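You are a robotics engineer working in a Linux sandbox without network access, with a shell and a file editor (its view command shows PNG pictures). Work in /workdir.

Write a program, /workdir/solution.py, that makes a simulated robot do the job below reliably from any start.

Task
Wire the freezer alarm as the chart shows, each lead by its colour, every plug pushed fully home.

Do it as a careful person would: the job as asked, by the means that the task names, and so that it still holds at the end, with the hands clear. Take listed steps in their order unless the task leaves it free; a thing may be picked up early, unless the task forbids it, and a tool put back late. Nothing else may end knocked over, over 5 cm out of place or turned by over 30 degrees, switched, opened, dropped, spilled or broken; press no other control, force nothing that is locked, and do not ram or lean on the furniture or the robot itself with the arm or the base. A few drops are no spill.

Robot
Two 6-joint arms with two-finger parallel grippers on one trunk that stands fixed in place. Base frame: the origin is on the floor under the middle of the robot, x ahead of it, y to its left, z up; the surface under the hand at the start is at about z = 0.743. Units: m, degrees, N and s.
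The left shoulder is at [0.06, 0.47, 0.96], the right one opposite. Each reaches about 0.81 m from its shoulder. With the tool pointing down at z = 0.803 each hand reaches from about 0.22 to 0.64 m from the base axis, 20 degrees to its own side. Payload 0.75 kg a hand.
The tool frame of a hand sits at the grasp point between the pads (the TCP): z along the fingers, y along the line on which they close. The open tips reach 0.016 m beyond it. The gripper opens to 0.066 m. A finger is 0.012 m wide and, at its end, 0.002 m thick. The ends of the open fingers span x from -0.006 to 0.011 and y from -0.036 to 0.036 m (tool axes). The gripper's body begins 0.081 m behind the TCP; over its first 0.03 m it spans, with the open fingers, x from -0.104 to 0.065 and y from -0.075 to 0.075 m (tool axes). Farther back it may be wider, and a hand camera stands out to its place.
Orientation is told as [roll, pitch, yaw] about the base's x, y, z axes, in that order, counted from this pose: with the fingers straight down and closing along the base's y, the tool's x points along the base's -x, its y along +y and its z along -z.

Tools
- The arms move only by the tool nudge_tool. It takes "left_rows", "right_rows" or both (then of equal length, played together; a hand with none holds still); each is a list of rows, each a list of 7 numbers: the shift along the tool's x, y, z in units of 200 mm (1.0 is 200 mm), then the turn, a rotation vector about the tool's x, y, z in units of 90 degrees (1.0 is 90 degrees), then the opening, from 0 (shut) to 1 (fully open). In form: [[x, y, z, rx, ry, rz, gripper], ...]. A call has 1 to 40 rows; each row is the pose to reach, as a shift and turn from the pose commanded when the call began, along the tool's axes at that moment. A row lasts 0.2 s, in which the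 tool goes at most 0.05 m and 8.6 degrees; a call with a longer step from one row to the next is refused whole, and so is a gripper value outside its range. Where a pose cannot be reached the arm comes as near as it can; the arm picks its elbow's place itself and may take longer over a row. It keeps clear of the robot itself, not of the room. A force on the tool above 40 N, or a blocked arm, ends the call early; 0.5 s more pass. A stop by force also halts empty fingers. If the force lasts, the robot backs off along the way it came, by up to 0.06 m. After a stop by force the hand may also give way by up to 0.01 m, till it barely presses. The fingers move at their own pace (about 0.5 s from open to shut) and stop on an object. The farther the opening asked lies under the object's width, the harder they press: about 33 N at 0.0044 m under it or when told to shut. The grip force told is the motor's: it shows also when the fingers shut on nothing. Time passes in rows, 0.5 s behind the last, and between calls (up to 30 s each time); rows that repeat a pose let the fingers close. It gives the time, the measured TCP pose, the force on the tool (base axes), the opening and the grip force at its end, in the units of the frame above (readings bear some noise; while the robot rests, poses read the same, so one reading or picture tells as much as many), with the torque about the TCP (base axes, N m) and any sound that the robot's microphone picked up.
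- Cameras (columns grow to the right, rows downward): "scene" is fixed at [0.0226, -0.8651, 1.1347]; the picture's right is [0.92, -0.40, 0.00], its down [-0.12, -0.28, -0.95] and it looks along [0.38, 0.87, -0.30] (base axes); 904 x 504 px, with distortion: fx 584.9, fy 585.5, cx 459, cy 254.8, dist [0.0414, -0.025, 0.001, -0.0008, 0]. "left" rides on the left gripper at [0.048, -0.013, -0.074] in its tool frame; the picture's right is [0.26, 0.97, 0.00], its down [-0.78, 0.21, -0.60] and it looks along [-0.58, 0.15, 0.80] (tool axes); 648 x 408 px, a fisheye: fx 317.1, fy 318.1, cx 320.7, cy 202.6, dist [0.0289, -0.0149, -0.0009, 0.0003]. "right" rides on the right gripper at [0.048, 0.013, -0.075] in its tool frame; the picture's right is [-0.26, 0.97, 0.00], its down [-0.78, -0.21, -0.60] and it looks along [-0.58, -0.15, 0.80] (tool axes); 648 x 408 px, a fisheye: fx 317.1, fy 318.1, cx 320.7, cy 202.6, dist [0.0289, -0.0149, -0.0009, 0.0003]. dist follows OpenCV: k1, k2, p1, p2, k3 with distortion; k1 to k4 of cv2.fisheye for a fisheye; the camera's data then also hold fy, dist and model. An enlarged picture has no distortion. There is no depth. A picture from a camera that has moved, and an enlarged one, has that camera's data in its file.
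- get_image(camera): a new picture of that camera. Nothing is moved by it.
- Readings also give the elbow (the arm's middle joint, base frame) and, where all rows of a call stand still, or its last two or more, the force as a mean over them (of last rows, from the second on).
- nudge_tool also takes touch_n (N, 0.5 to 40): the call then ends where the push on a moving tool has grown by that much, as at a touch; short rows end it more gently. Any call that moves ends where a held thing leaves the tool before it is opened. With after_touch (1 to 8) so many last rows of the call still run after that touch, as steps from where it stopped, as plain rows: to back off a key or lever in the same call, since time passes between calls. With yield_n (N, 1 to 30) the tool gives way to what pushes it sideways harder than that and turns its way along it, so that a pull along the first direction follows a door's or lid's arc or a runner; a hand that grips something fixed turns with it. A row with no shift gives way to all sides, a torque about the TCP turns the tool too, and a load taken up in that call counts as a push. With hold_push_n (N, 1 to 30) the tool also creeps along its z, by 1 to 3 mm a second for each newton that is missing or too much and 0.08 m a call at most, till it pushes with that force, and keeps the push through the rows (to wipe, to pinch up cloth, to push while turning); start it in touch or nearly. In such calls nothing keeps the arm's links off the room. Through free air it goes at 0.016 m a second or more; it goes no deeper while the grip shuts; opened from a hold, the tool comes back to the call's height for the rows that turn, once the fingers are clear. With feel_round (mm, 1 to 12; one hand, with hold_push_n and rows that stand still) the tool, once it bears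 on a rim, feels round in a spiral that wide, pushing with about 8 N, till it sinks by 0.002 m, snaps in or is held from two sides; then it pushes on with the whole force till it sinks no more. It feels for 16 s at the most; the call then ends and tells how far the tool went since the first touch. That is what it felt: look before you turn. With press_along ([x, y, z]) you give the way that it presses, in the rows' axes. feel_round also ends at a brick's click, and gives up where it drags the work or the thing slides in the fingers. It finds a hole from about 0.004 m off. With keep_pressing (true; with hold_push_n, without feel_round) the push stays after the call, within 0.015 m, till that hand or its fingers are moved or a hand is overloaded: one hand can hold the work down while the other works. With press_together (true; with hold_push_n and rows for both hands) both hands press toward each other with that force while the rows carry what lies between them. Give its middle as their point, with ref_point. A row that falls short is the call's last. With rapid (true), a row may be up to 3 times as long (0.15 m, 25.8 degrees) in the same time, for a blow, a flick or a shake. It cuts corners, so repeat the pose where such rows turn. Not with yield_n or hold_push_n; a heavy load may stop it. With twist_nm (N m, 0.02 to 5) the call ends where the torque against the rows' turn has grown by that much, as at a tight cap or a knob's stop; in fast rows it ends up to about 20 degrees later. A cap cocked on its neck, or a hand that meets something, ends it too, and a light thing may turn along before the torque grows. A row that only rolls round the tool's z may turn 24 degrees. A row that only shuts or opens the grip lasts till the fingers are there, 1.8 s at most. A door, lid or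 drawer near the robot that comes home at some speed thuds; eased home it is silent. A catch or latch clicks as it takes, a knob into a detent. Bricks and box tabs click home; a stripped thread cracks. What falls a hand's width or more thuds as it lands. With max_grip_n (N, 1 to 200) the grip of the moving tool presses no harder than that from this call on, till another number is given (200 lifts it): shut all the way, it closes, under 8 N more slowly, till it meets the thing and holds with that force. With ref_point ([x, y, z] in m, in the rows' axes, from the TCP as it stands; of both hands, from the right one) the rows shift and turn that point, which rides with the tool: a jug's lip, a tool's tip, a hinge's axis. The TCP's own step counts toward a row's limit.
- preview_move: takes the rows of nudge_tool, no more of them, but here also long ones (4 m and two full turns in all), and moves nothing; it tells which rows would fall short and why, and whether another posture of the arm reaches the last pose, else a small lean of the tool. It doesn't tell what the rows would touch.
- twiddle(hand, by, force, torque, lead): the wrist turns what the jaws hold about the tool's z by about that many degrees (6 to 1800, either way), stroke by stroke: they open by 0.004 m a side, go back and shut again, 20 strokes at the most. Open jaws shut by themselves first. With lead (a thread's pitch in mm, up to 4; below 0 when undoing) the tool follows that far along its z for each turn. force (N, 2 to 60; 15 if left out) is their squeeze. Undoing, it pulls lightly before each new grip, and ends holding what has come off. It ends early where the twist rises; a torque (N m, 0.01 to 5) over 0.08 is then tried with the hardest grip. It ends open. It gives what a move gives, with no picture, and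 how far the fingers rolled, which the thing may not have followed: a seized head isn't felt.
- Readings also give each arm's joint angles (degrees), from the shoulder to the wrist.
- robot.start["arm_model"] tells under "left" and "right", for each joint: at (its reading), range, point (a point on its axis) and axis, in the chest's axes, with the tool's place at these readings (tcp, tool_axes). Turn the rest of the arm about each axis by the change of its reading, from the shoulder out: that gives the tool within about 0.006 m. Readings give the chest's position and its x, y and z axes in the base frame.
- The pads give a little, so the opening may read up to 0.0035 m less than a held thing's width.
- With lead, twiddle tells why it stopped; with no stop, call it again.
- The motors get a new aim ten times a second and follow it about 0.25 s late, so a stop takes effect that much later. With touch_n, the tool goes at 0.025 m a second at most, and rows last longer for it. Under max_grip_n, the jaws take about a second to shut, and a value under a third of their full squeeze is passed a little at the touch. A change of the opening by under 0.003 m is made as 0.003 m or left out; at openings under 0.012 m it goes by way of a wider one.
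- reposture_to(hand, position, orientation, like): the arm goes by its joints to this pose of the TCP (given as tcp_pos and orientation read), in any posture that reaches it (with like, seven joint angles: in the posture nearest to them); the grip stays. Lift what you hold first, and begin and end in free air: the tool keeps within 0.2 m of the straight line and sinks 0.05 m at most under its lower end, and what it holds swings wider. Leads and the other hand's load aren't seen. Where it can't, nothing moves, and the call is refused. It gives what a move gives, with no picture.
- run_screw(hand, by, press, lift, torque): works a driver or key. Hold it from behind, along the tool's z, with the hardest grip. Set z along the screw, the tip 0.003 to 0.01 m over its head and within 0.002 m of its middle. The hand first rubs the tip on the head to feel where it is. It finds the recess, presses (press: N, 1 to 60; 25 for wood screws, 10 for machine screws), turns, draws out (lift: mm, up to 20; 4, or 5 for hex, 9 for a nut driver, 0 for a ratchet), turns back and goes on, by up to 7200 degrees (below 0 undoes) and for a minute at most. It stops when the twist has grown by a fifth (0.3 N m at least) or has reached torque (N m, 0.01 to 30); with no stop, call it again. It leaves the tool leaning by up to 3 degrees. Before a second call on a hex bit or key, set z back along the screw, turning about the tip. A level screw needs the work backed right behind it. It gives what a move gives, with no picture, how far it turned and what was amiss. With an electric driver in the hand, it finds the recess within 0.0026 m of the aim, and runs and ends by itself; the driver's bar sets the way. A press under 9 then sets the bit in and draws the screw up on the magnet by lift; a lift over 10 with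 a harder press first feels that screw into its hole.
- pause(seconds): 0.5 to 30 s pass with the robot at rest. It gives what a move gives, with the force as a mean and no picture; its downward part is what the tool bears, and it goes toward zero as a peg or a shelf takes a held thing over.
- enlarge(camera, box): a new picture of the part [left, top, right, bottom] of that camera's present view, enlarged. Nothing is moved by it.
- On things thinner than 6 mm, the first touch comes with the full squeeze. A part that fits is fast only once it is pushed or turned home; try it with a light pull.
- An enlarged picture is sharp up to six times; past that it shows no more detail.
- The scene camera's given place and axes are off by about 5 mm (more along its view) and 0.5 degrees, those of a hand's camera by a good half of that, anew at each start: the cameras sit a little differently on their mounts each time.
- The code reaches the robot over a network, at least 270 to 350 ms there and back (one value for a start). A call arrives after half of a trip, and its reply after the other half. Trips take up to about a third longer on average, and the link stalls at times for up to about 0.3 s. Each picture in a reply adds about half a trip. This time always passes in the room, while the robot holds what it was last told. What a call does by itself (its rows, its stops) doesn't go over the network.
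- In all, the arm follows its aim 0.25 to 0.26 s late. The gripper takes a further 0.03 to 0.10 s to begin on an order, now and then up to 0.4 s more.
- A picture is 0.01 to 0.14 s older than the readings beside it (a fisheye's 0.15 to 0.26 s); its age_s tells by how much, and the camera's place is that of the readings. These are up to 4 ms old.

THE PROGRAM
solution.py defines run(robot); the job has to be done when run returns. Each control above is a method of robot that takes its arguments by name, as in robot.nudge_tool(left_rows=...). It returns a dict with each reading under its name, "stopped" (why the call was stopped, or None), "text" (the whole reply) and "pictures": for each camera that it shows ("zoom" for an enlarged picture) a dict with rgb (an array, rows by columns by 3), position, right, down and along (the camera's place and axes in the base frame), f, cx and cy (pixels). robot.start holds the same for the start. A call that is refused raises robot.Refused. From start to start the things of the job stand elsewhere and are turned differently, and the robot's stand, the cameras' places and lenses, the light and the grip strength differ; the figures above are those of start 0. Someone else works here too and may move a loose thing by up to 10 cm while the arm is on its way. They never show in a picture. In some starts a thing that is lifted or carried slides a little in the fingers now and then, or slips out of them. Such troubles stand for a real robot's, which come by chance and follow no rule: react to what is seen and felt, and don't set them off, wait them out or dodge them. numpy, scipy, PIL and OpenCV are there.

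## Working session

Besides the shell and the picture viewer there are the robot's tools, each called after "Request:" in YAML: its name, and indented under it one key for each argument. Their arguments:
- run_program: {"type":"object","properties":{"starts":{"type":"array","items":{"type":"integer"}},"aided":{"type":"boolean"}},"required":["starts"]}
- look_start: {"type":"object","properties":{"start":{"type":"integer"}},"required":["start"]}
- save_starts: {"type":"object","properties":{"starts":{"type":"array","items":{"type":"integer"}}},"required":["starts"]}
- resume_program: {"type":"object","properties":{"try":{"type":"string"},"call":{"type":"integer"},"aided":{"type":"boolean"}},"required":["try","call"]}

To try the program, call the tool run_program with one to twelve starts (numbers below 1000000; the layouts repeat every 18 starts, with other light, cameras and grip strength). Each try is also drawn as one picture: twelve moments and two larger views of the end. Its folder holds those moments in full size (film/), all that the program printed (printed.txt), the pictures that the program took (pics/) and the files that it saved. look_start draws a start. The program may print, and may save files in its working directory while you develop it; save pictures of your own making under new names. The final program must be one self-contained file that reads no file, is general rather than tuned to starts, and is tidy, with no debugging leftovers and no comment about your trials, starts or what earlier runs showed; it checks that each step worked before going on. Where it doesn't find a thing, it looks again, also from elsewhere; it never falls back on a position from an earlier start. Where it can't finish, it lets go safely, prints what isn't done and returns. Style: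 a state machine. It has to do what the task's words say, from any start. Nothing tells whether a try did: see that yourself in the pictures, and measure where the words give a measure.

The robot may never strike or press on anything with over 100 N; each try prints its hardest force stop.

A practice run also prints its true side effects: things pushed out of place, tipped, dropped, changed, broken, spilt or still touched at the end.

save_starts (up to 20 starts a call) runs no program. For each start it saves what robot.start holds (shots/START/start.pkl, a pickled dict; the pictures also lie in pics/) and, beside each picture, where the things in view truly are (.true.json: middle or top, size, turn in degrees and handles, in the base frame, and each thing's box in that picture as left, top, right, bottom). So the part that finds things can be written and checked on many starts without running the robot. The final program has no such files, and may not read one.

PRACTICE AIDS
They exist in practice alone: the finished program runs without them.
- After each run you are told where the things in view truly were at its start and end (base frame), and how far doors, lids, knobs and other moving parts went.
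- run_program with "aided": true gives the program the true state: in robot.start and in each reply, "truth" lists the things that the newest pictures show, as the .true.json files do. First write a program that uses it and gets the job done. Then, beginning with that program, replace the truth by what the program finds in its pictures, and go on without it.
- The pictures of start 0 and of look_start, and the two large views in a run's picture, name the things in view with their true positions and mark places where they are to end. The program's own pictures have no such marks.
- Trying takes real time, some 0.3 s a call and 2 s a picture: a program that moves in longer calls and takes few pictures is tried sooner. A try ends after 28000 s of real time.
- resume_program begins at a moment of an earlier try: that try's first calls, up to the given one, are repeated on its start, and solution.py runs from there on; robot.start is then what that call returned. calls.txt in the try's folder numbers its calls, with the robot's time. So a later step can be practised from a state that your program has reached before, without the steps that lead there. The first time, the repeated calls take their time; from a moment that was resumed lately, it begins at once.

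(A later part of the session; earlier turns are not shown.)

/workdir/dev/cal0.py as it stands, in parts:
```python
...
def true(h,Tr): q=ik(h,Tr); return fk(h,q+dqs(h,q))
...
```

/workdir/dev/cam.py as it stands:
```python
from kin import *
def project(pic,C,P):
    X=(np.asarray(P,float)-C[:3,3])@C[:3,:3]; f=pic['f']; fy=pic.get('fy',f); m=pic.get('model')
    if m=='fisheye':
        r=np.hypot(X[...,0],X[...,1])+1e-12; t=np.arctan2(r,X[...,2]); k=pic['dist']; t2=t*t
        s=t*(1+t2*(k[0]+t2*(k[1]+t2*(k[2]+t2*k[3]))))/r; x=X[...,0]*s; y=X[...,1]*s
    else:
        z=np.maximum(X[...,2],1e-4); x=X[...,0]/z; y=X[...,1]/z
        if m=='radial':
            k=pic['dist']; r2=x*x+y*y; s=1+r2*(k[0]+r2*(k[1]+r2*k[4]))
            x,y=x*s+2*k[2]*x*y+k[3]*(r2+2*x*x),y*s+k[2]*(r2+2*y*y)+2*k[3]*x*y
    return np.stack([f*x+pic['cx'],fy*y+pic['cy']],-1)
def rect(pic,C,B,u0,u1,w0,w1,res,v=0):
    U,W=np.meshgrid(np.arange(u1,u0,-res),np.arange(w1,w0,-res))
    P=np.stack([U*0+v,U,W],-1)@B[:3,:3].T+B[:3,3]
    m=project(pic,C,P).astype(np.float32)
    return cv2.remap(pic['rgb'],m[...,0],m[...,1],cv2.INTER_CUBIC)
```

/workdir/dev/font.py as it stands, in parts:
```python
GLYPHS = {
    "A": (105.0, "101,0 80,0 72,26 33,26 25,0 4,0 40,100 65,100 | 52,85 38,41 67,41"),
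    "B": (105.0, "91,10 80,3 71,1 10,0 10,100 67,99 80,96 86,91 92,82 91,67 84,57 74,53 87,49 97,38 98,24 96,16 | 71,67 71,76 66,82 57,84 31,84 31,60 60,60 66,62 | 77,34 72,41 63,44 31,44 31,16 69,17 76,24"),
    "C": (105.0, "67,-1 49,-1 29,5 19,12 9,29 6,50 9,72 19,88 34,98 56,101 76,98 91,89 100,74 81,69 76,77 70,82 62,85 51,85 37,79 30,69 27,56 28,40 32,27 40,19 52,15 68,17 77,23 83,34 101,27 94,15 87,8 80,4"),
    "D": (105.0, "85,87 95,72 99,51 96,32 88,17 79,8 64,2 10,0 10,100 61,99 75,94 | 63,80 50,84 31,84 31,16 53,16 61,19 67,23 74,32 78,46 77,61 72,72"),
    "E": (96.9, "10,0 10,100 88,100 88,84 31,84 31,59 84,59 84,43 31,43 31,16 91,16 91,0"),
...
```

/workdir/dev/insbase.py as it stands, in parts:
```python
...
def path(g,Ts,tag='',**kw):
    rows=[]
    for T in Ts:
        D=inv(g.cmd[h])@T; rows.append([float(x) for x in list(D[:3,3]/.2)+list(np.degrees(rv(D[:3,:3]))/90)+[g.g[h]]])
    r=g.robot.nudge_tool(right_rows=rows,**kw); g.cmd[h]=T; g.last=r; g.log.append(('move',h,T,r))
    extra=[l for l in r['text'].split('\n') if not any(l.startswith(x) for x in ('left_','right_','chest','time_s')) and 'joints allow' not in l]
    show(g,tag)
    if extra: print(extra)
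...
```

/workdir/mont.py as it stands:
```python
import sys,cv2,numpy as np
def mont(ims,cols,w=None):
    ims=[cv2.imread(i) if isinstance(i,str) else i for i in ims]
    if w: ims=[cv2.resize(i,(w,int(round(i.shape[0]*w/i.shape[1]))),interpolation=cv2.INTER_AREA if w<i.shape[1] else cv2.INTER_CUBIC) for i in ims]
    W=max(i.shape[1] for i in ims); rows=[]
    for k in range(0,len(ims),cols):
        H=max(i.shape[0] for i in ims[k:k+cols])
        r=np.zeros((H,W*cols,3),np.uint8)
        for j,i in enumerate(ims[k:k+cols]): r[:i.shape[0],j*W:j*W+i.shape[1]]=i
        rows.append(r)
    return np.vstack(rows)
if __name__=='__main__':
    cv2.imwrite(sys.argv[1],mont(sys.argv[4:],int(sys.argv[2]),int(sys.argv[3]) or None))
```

Request:
resume_program:
  try: "010_start0"
  call: 44

```text
start 0: the program ran to its end; ended at 88 s after 31 calls; force stops 0; side effects: none; picture: runs/012_start0/film.png
truly, at the start (base frame, m): green lead middle [0.351, -0.156, 0.746]; green plug middle [0.368, 0.098, 0.749], turned -4.0 degrees; green plug middle [0.334, -0.409, 0.749], turned 176.0 degrees; yellow lead middle [0.437, 0.157, 0.746]; yellow plug middle [0.468, 0.369, 0.749], turned -8.0 degrees; yellow plug middle [0.406, -0.055, 0.749], turned 172.0 degrees; purple lead middle [0.46, -0.188, 0.746]; purple plug middle [0.478, 0.065, 0.749], turned -4.0 degrees; purple plug middle [0.444, -0.441, 0.749], turned 176.0 degrees; orange lead middle [0.351, 0.079, 0.746]; orange plug middle [0.426, 0.373, 0.749], turned -14.0 degrees; orange plug middle [0.276, -0.216, 0.749], turned 166.0 degrees; red lead middle [0.463, -0.021, 0.746]; red plug middle [0.522, 0.224, 0.749], turned -14.0 degrees; red plug middle [0.403, -0.266, 0.749], turned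 166.0 degrees
truly, at the end (base frame, m): green lead middle [0.367, -0.051, 0.755]; green plug middle [0.392, 0.176, 0.749], turned -19.0 degrees; green plug middle [0.507, -0.197, 0.788], turned -97.0 degrees; yellow lead middle [0.437, 0.157, 0.746]; yellow plug middle [0.468, 0.369, 0.749], turned -8.0 degrees; yellow plug middle [0.406, -0.055, 0.749], turned 172.0 degrees; purple lead middle [0.46, -0.188, 0.746]; purple plug middle [0.478, 0.065, 0.749], turned -4.0 degrees; purple plug middle [0.444, -0.441, 0.749], turned 176.0 degrees; orange lead middle [0.344, 0.081, 0.746]; orange plug middle [0.426, 0.373, 0.749], turned -14.0 degrees; orange plug middle [0.274, -0.213, 0.749], turned -180.0 degrees; red lead middle [0.463, -0.021, 0.746]; red plug middle [0.522, 0.224, 0.749], turned -14.0 degrees; red plug middle [0.403, -0.266, 0.749], turned 166.0 degrees; wiring chart middle [0.819, -0.045, 0.924], turned -98.0 degrees
.36] [-1.02  1.12] lag [-3.37  0.11 -1.14 -1.7  -0.11  0.02] F [-18.92  -6.74   1.6 ] 0.0115
11 16 tip [13.08 -1.01 -0.25] [-0.87  1.1 ] lag [-3.69 -0.13 -0.85 -2.12 -0.39  0.68] F [-18.25  -6.45   0.6 ] 0.0115
12 16 tip [14.46 -0.9  -0.15] [-0.77  1.09] lag [-3.73 -0.06 -0.96 -2.09 -0.33  0.69] F [-18.5   -5.27   0.8 ] 0.0115
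['heard: snap']
'snap'
13 18 tip [15.47 -1.19  0.05] [-0.72  1.08] lag [-4.2  -0.05 -1.16 -2.24 -0.4   0.73] F [-20.32  -5.19   0.4 ] 0.0115
14 20 tip [15.64 -1.23 -0.11] [-0.82  0.98] lag [-4.72 -0.07 -1.33 -2.54 -0.5   0.68] F [-25.42  -6.32   3.4 ] 0.0115
15 22 tip [15.63 -1.16 -0.12] [-0.67  0.97] lag [-5.19 -0.11 -1.47 -2.71 -0.52  0.83] F [-26.78  -7.59   1.5 ] 0.0115
16 24 tip [15.64 -1.23 -0.11] [-0.82  0.98] lag [-5.64 -0.16 -1.59 -2.87 -0.53  0.64] F [-27.63  -5.58   1.5 ] 0.0115
17 26 tip [15.64 -1.3  -0.11] [-0.92  0.98] lag [-6.11 -0.24 -1.68 -3.03 -0.62  0.53] F [-30.38  -8.64   1.2 ] 0.0115
18 28 tip [15.75 -1.39 -0.11] [-0.92  0.98] lag [-6.55 -0.29 -1.79 -3.22 -0.63  0.55] F [-31.34  -5.73   2.  ] 0.0115
19 30 tip [15.95 -1.37 -0.2 ] [-0.92  0.98] lag [-7.   -0.37 -1.88 -3.39 -0.64  0.55] F [-34.2  -8.7   0.2] 0.0115
  LOOK tip [15.03 -0.57  0.08] pred [15.48 -0.79  0.21] dir [-0.78  0.72] inhand [-11.04   0.95  24.73] [29.4 -0.4] 212 0.24
21 relax tip [14.52 -0.47 -0.17] [-0.82  0.76] lag [-0.11 -0.37  0.12 -0.21 -0.19  0.1 ] F [-2.19 -1.07  3.4 ] 0.0115
  LOOK tip [15.03 -0.59  0.02] pred [14.5  -0.22  0.11] dir [-0.78  0.71] inhand [-10.98   0.93  24.59] [29.2  -0.46] 212 0.26
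23 pull tip [14.7  -0.63 -0.01] [-1.09  0.84] lag [ 0.72 -0.28  0.4   0.16 -0.27 -0.22] F [1.65 0.5  0.7 ] 0.0115
24 pull tip [14.69 -0.53 -0.01] [-1.09  0.84] lag [ 1.62 -0.18  0.65  0.5  -0.24 -0.22] F [4.94 0.8  3.7 ] 0.0115
  LOOK tip [14.96 -0.59  0.07] pred [14.96 -0.49 -0.05] dir [-1.01  0.91] inhand [-10.99   0.94  24.59] [29.15 -0.44] 212 0.25
26 rel tip [14.88 -0.73  0.06] [-1.    0.91] lag [-0.11 -0.39  0.22 -0.46 -0.27  0.16] F [-1.72  0.9   2.6 ] 0.0115
27 open tip [14.28 -0.44 -0.4 ] [-0.95  0.71] lag [-0.09 -0.38  0.2  -0.85 -0.19  0.49] F [-1.46 -0.38 -1.7 ] 0.0237
  LOOK tip [13.99 -0.28  0.38] pred [14.   -0.58  0.38] dir [-0.48  0.27] inhand [-11.05   0.8   23.62] [29.86 -0.42] 392 0.21
29  tip [ 6.42 -0.35  5.09] [-0.52  0.14] lag [ 0.18 -1.32  0.86 -0.93 -0.07  0.85] F [ 5.76  5.64 -5.1 ] 0.0237
  LOOK tip [13.79 -0.29  0.36] pred [13.6  -0.23  0.37] dir [-0.51 -0.13] inhand [-14.95   1.    31.31] [29.95 -0.56] 415 0.18
```

```bash
cd /workdir; ls shots/0 shots/0/pics; python3 mont.py tmp/a.png 4 480 $(for i in $(seq 0 17); do ls shots/$i/pics/*scene.png; done)
```

```text
shots/0:
pics
start.pkl

shots/0/pics:
000_left.json
000_left.png
000_left.true.json
000_right.json
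000_right.png
000_right.true.json
000_scene.json
000_scene.png
000_scene.true.json
```

View /workdir/tmp/a.png

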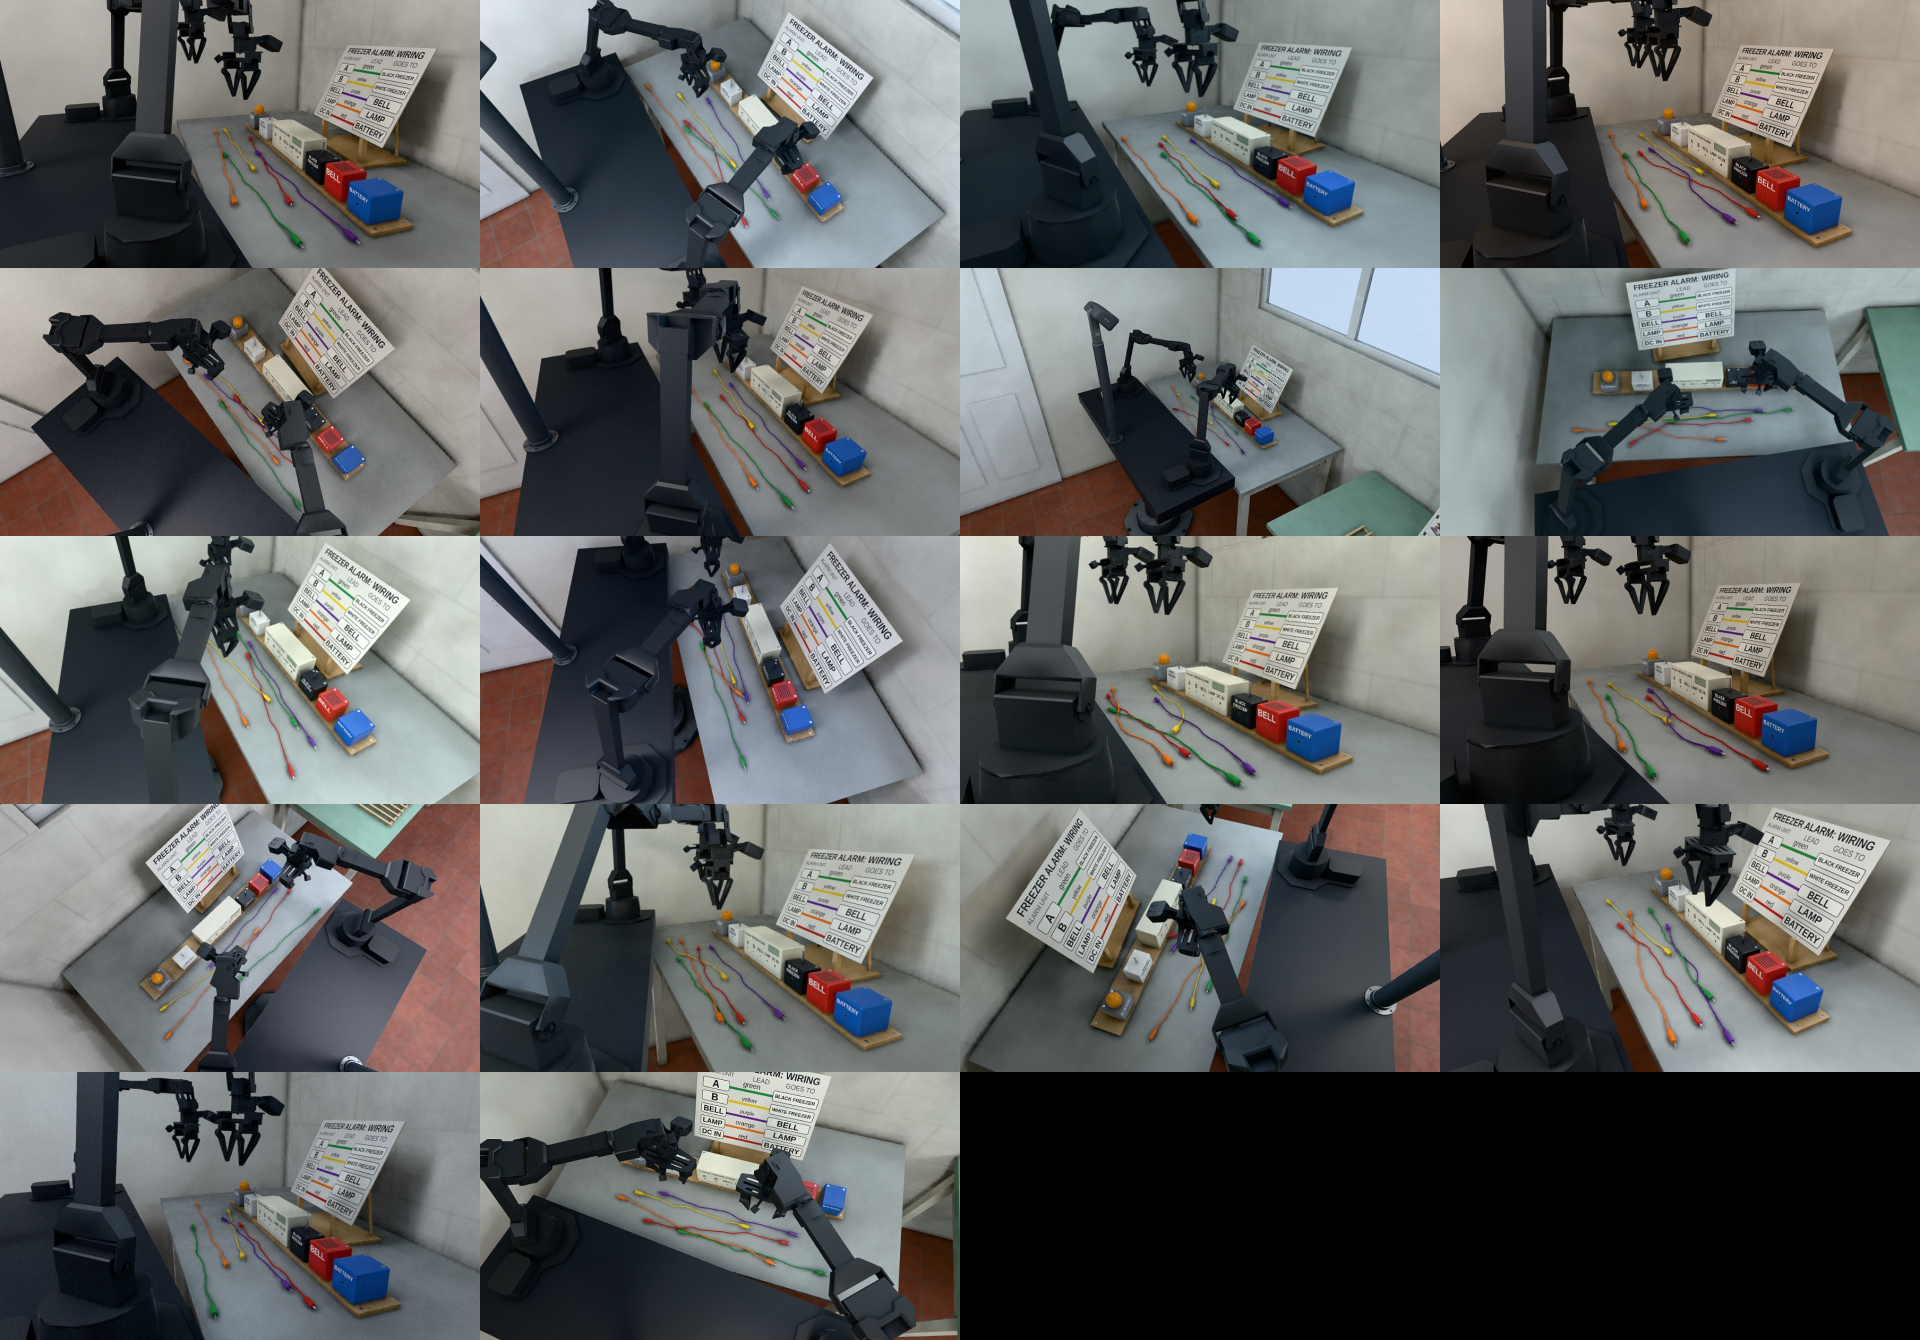

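```bash
mkdir -p /workdir/src && cd /workdir/src && cat > s1_geometry.py <<'E'
"""Wire the freezer alarm as its chart shows, with every plug pushed fully home.

Lengths are in millimetres. Poses are 4 x 4 matrices, most of them in the board's frame: its origin
is the alarm unit's middle socket, x runs into the sockets, y to the left and z up. A plug's frame
sits where the pin leaves the body, with x along the pin. The state machine is the class Wiring.
"""
import itertools
from collections import Counter
from dataclasses import dataclass

import cv2
import numpy as np
from scipy.optimize import least_squares, linear_sum_assignment
from scipy.spatial.transform import Rotation


class Setback(Exception):
    """A step did not work out; the state machine decides how to go on."""


# ---------------------------------------------------------------------------------------------
# Poses
# ---------------------------------------------------------------------------------------------

def frame(rotation, position):
    pose = np.eye(4)
    pose[:3, :3], pose[:3, 3] = rotation, position
    return pose


def shift(x=0.0, y=0.0, z=0.0):
    return frame(np.eye(3), (x, y, z))


def turn(axis, degrees):
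    i, j = {"x": (1, 2), "y": (2, 0), "z": (0, 1)}[axis]
    pose = np.eye(4)
    pose[i, i] = pose[j, j] = np.cos(np.radians(degrees))
    pose[j, i] = np.sin(np.radians(degrees))
    pose[i, j] = -pose[j, i]
    return pose


def invert(pose):
    return frame(pose[:3, :3].T, -pose[:3, :3].T @ pose[:3, 3])


def apply(pose, points):
    return np.asarray(points, float) @ pose[:3, :3].T + pose[:3, 3]


def from_vector(vector):
    """The pose for a shift and a rotation vector in degrees."""
    return frame(Rotation.from_rotvec(np.radians(vector[3:])).as_matrix(), vector[:3])


def to_vector(pose):
    return np.r_[pose[:3, 3], np.degrees(Rotation.from_matrix(pose[:3, :3]).as_rotvec())]


def heading(pose):
    """The direction of a pose's x axis as seen from above, in degrees."""
    return np.degrees(np.arctan2(pose[1, 0], pose[0, 0]))


def unit(vectors):
    return vectors / (np.linalg.norm(vectors, axis=-1, keepdims=True) + 1e-12)


def grid(*axes):
    return np.stack(np.meshgrid(*axes, indexing="ij"), -1).reshape(-1, len(axes)).astype(float)


def fill(low, high, step):
    """Points that fill a box, corners included."""
    return grid(*(np.linspace(a, b, int(np.ceil((b - a) / step)) + 1) for a, b in zip(low, high)))


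E
python3 - <<'E'
import sys,textwrap; sys.path.insert(0,'../dev')
from font import GLYPHS
out='GLYPHS = {\n'
for k,(adv,s) in GLYPHS.items():
    w=textwrap.wrap(s,78,drop_whitespace=False) or ['']
    head=f'    "{k}": ({adv}, '
    out+=head+('\n'+' '*len(head)).join(f'"{x}"' for x in w)+'),\n'
out+='}\n'
open('glyphs.txt','w').write(out); print(out)
E
cd ../dev; cat > q1.py <<'E'
from cam import *
import json
np.set_printoptions(precision=3,suppress=True,linewidth=200)
for s in range(18):
    t=json.load(open(f'../shots/{s}/pics/000_scene.true.json')); t=t if isinstance(t,list) else t.get('things',t)
    c=[x for x in t if 'chart' in x['name']][0]; z=[x['centre'][2] for x in t if 'plug' in x['name']]
    print(s,{k:v for k,v in c.items() if k not in('name','box')},np.median(z))
E
python3 q1.py
```

```text
GLYPHS = {
    "A": (105.0, "101,0 80,0 72,26 33,26 25,0 4,0 40,100 65,100 | 52,85 38,41 67,41"),
    "B": (105.0, "91,10 80,3 71,1 10,0 10,100 67,99 80,96 86,91 92,82 91,67 84,57 74,53 87,49 "
                 "97,38 98,24 96,16 | 71,67 71,76 66,82 57,84 31,84 31,60 60,60 66,62 | 77,34 "
                 "72,41 63,44 31,44 31,16 69,17 76,24"),
    "C": (105.0, "67,-1 49,-1 29,5 19,12 9,29 6,50 9,72 19,88 34,98 56,101 76,98 91,89 100,74 "
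                 "81,69 76,77 70,82 62,85 51,85 37,79 30,69 27,56 28,40 32,27 40,19 52,15 68,17 "
                 "77,23 83,34 101,27 94,15 87,8 80,4"),
    "D": (105.0, "85,87 95,72 99,51 96,32 88,17 79,8 64,2 10,0 10,100 61,99 75,94 | 63,80 50,84 "
                 "31,84 31,16 53,16 61,19 67,23 74,32 78,46 77,61 72,72"),
    "E": (96.9, "10,0 10,100 88,100 88,84 31,84 31,59 84,59 84,43 31,43 31,16 91,16 91,0"),
    "F": (88.8, "83,100 83,84 31,84 31,53 82,53 82,37 31,37 31,0 10,0 10,100"),
    "H": (105.0, "95,0 74,0 74,43 31,43 31,0 10,0 10,100 31,100 31,60 74,60 74,100 95,100"),
    "I": (40.4, "10,0 10,100 31,100 31,0"),
    "K": (105.0, "104,0 79,0 43,46 31,36 31,0 10,0 10,100 31,100 31,55 76,100 100,100 57,58"),
    "L": (88.8, "84,0 10,0 10,100 31,100 31,16 84,16"),
    "M": (121.1, "111,0 93,0 93,82 68,0 53,0 27,82 28,0 10,0 10,100 38,100 61,25 83,100 111,100"),
    "N": (105.0, "95,0 71,0 27,77 28,0 10,0 10,100 34,100 78,22 77,100 95,100"),
    "P": (96.9, "82,92 90,82 92,73 91,59 86,49 78,41 66,36 31,35 31,0 10,0 10,100 60,100 75,96 "
                "| 69,77 58,83 31,84 31,51 56,51 65,54 70,63"),
    "R": (105.0, "102,0 78,0 55,38 31,38 31,0 10,0 10,100 71,99 80,97 90,90 97,75 96,60 87,48 "
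                 "75,42 | 74,77 63,83 31,84 31,54 61,54 70,57 75,65"),
    "T": (88.8, "87,100 87,84 55,84 55,0 34,0 34,84 2,84 2,100"),
    "W": (137.2, "111,0 86,0 69,79 50,0 25,0 0,100 21,100 39,20 57,100 81,100 98,20 116,100 "
                 "137,100"),
    "Y": (96.9, "59,0 38,0 38,41 2,100 24,100 48,58 73,100 95,100 59,41"),
    "Z": (88.8, "85,0 4,0 4,15 58,84 10,84 10,100 82,100 82,85 28,16 85,16"),
    "r": (56.6, "10,0 10,77 29,77 29,60 35,72 39,76 46,78 54,77 54,61 46,62 39,60 32,51 30,41 "
                "30,0"),
    "o": (88.8, "83,38 81,22 73,9 60,1 44,-1 28,1 16,9 8,22 6,38 8,55 16,68 28,76 44,78 61,76 "
                "73,68 81,55 | 52,63 39,64 35,62 29,53 27,38 28,27 33,17 39,13 49,13 54,15 "
                "60,24 62,38 61,50 58,58"),
    "s": (80.8, "69,7 55,0 35,-1 19,2 9,10 5,19 23,22 28,14 41,12 51,13 56,19 56,24 52,27 22,35"
                " 11,44 9,51 8,59 10,65 17,72 27,77 45,78 57,76 68,69 73,58 55,56 51,63 41,65 "
                "30,63 26,57 28,53 31,51 59,43 70,36 74,30 75,22 74,16"),
    "t": (48.4, "30,-1 22,0 16,4 13,10 11,63 2,63 2,77 12,77 19,95 31,95 31,77 46,77 46,63 "
                "31,63 32,19 36,13 47,13 47,1"),
    "e": (80.8, "42,-1 26,1 15,9 8,21 6,39 8,56 15,68 27,76 42,78 56,75 67,67 74,54 76,35 27,35"
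                " 30,20 38,13 49,13 53,16 56,21 75,19 67,8 56,1 | 27,47 57,47 52,61 48,64 42,66"
                " 35,64 31,61"),
    "l": (40.4, "10,0 10,105 30,105 30,0"),
    " ": (40.4, ""),
}
Traceback (most recent call last):
  File "/workdir/dev/q1.py", line 6, in <module>
    c=[x for x in t if 'chart' in x['name']][0]; z=[x['centre'][2] for x in t if 'plug' in x['name']]
      ~~~~~~~~~~~~~~~~~~~~~~~~~~~~~~~~~~~~~~^^^
IndexError: list index out of range
```

```bash
cd /workdir/dev; cat > q1.py <<'E'
from cam import *
import json
np.set_printoptions(precision=3,suppress=True,linewidth=200); out={}
for s in range(18):
    t=[]
    for c in ('scene','left','right'):
        x=json.load(open(f'../shots/{s}/pics/000_{c}.true.json')); t+=x if isinstance(x,list) else x.get('things',x)
    c=[x for x in t if 'chart' in x['name']]; z=[x['centre'][2] for x in t if 'plug' in x['name']]
    print(s,{k:v for k,v in c[0].items() if k not in('name','box')} if c else None,np.median(z))
    if c: out[s]=(c[0]['centre'],c[0]['yaw'],np.median(z))
pickle.dump(out,open('../tmp/charts.pkl','wb'))
E
python3 q1.py
```

```text
0 None 0.749
1 None 0.741
2 None 0.748
3 None 0.749
4 None 0.756
5 None 0.737
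6 {'centre': [0.77, -0.085, 0.927], 'size': [0.42, 0.17, 0.363], 'yaw': -95.0, 'tilt': 0, 'foot_top_z': [0.746, 1.109]} 0.753
7 None 0.742
8 None 0.754
9 {'centre': [0.748, -0.044, 0.913], 'size': [0.42, 0.17, 0.363], 'yaw': -80.0, 'tilt': 0, 'foot_top_z': [0.732, 1.094]} 0.738
10 None 0.74
11 None 0.737
12 None 0.745
13 {'centre': [0.739, 0.099, 0.916], 'size': [0.42, 0.17, 0.363], 'yaw': -78.0, 'tilt': 0, 'foot_top_z': [0.734, 1.097]} 0.741
14 {'centre': [0.738, -0.061, 0.913], 'size': [0.42, 0.17, 0.363], 'yaw': -87.0, 'tilt': 0, 'foot_top_z': [0.732, 1.094]} 0.738
15 {'centre': [0.775, -0.189, 0.92], 'size': [0.42, 0.17, 0.363], 'yaw': -92.0, 'tilt': 0, 'foot_top_z': [0.739, 1.101]} 0.745
16 None 0.744
17 {'centre': [0.699, -0.014, 0.926], 'size': [0.42, 0.17, 0.363], 'yaw': -84.0, 'tilt': 0, 'foot_top_z': [0.744, 1.107]} 0.751
```

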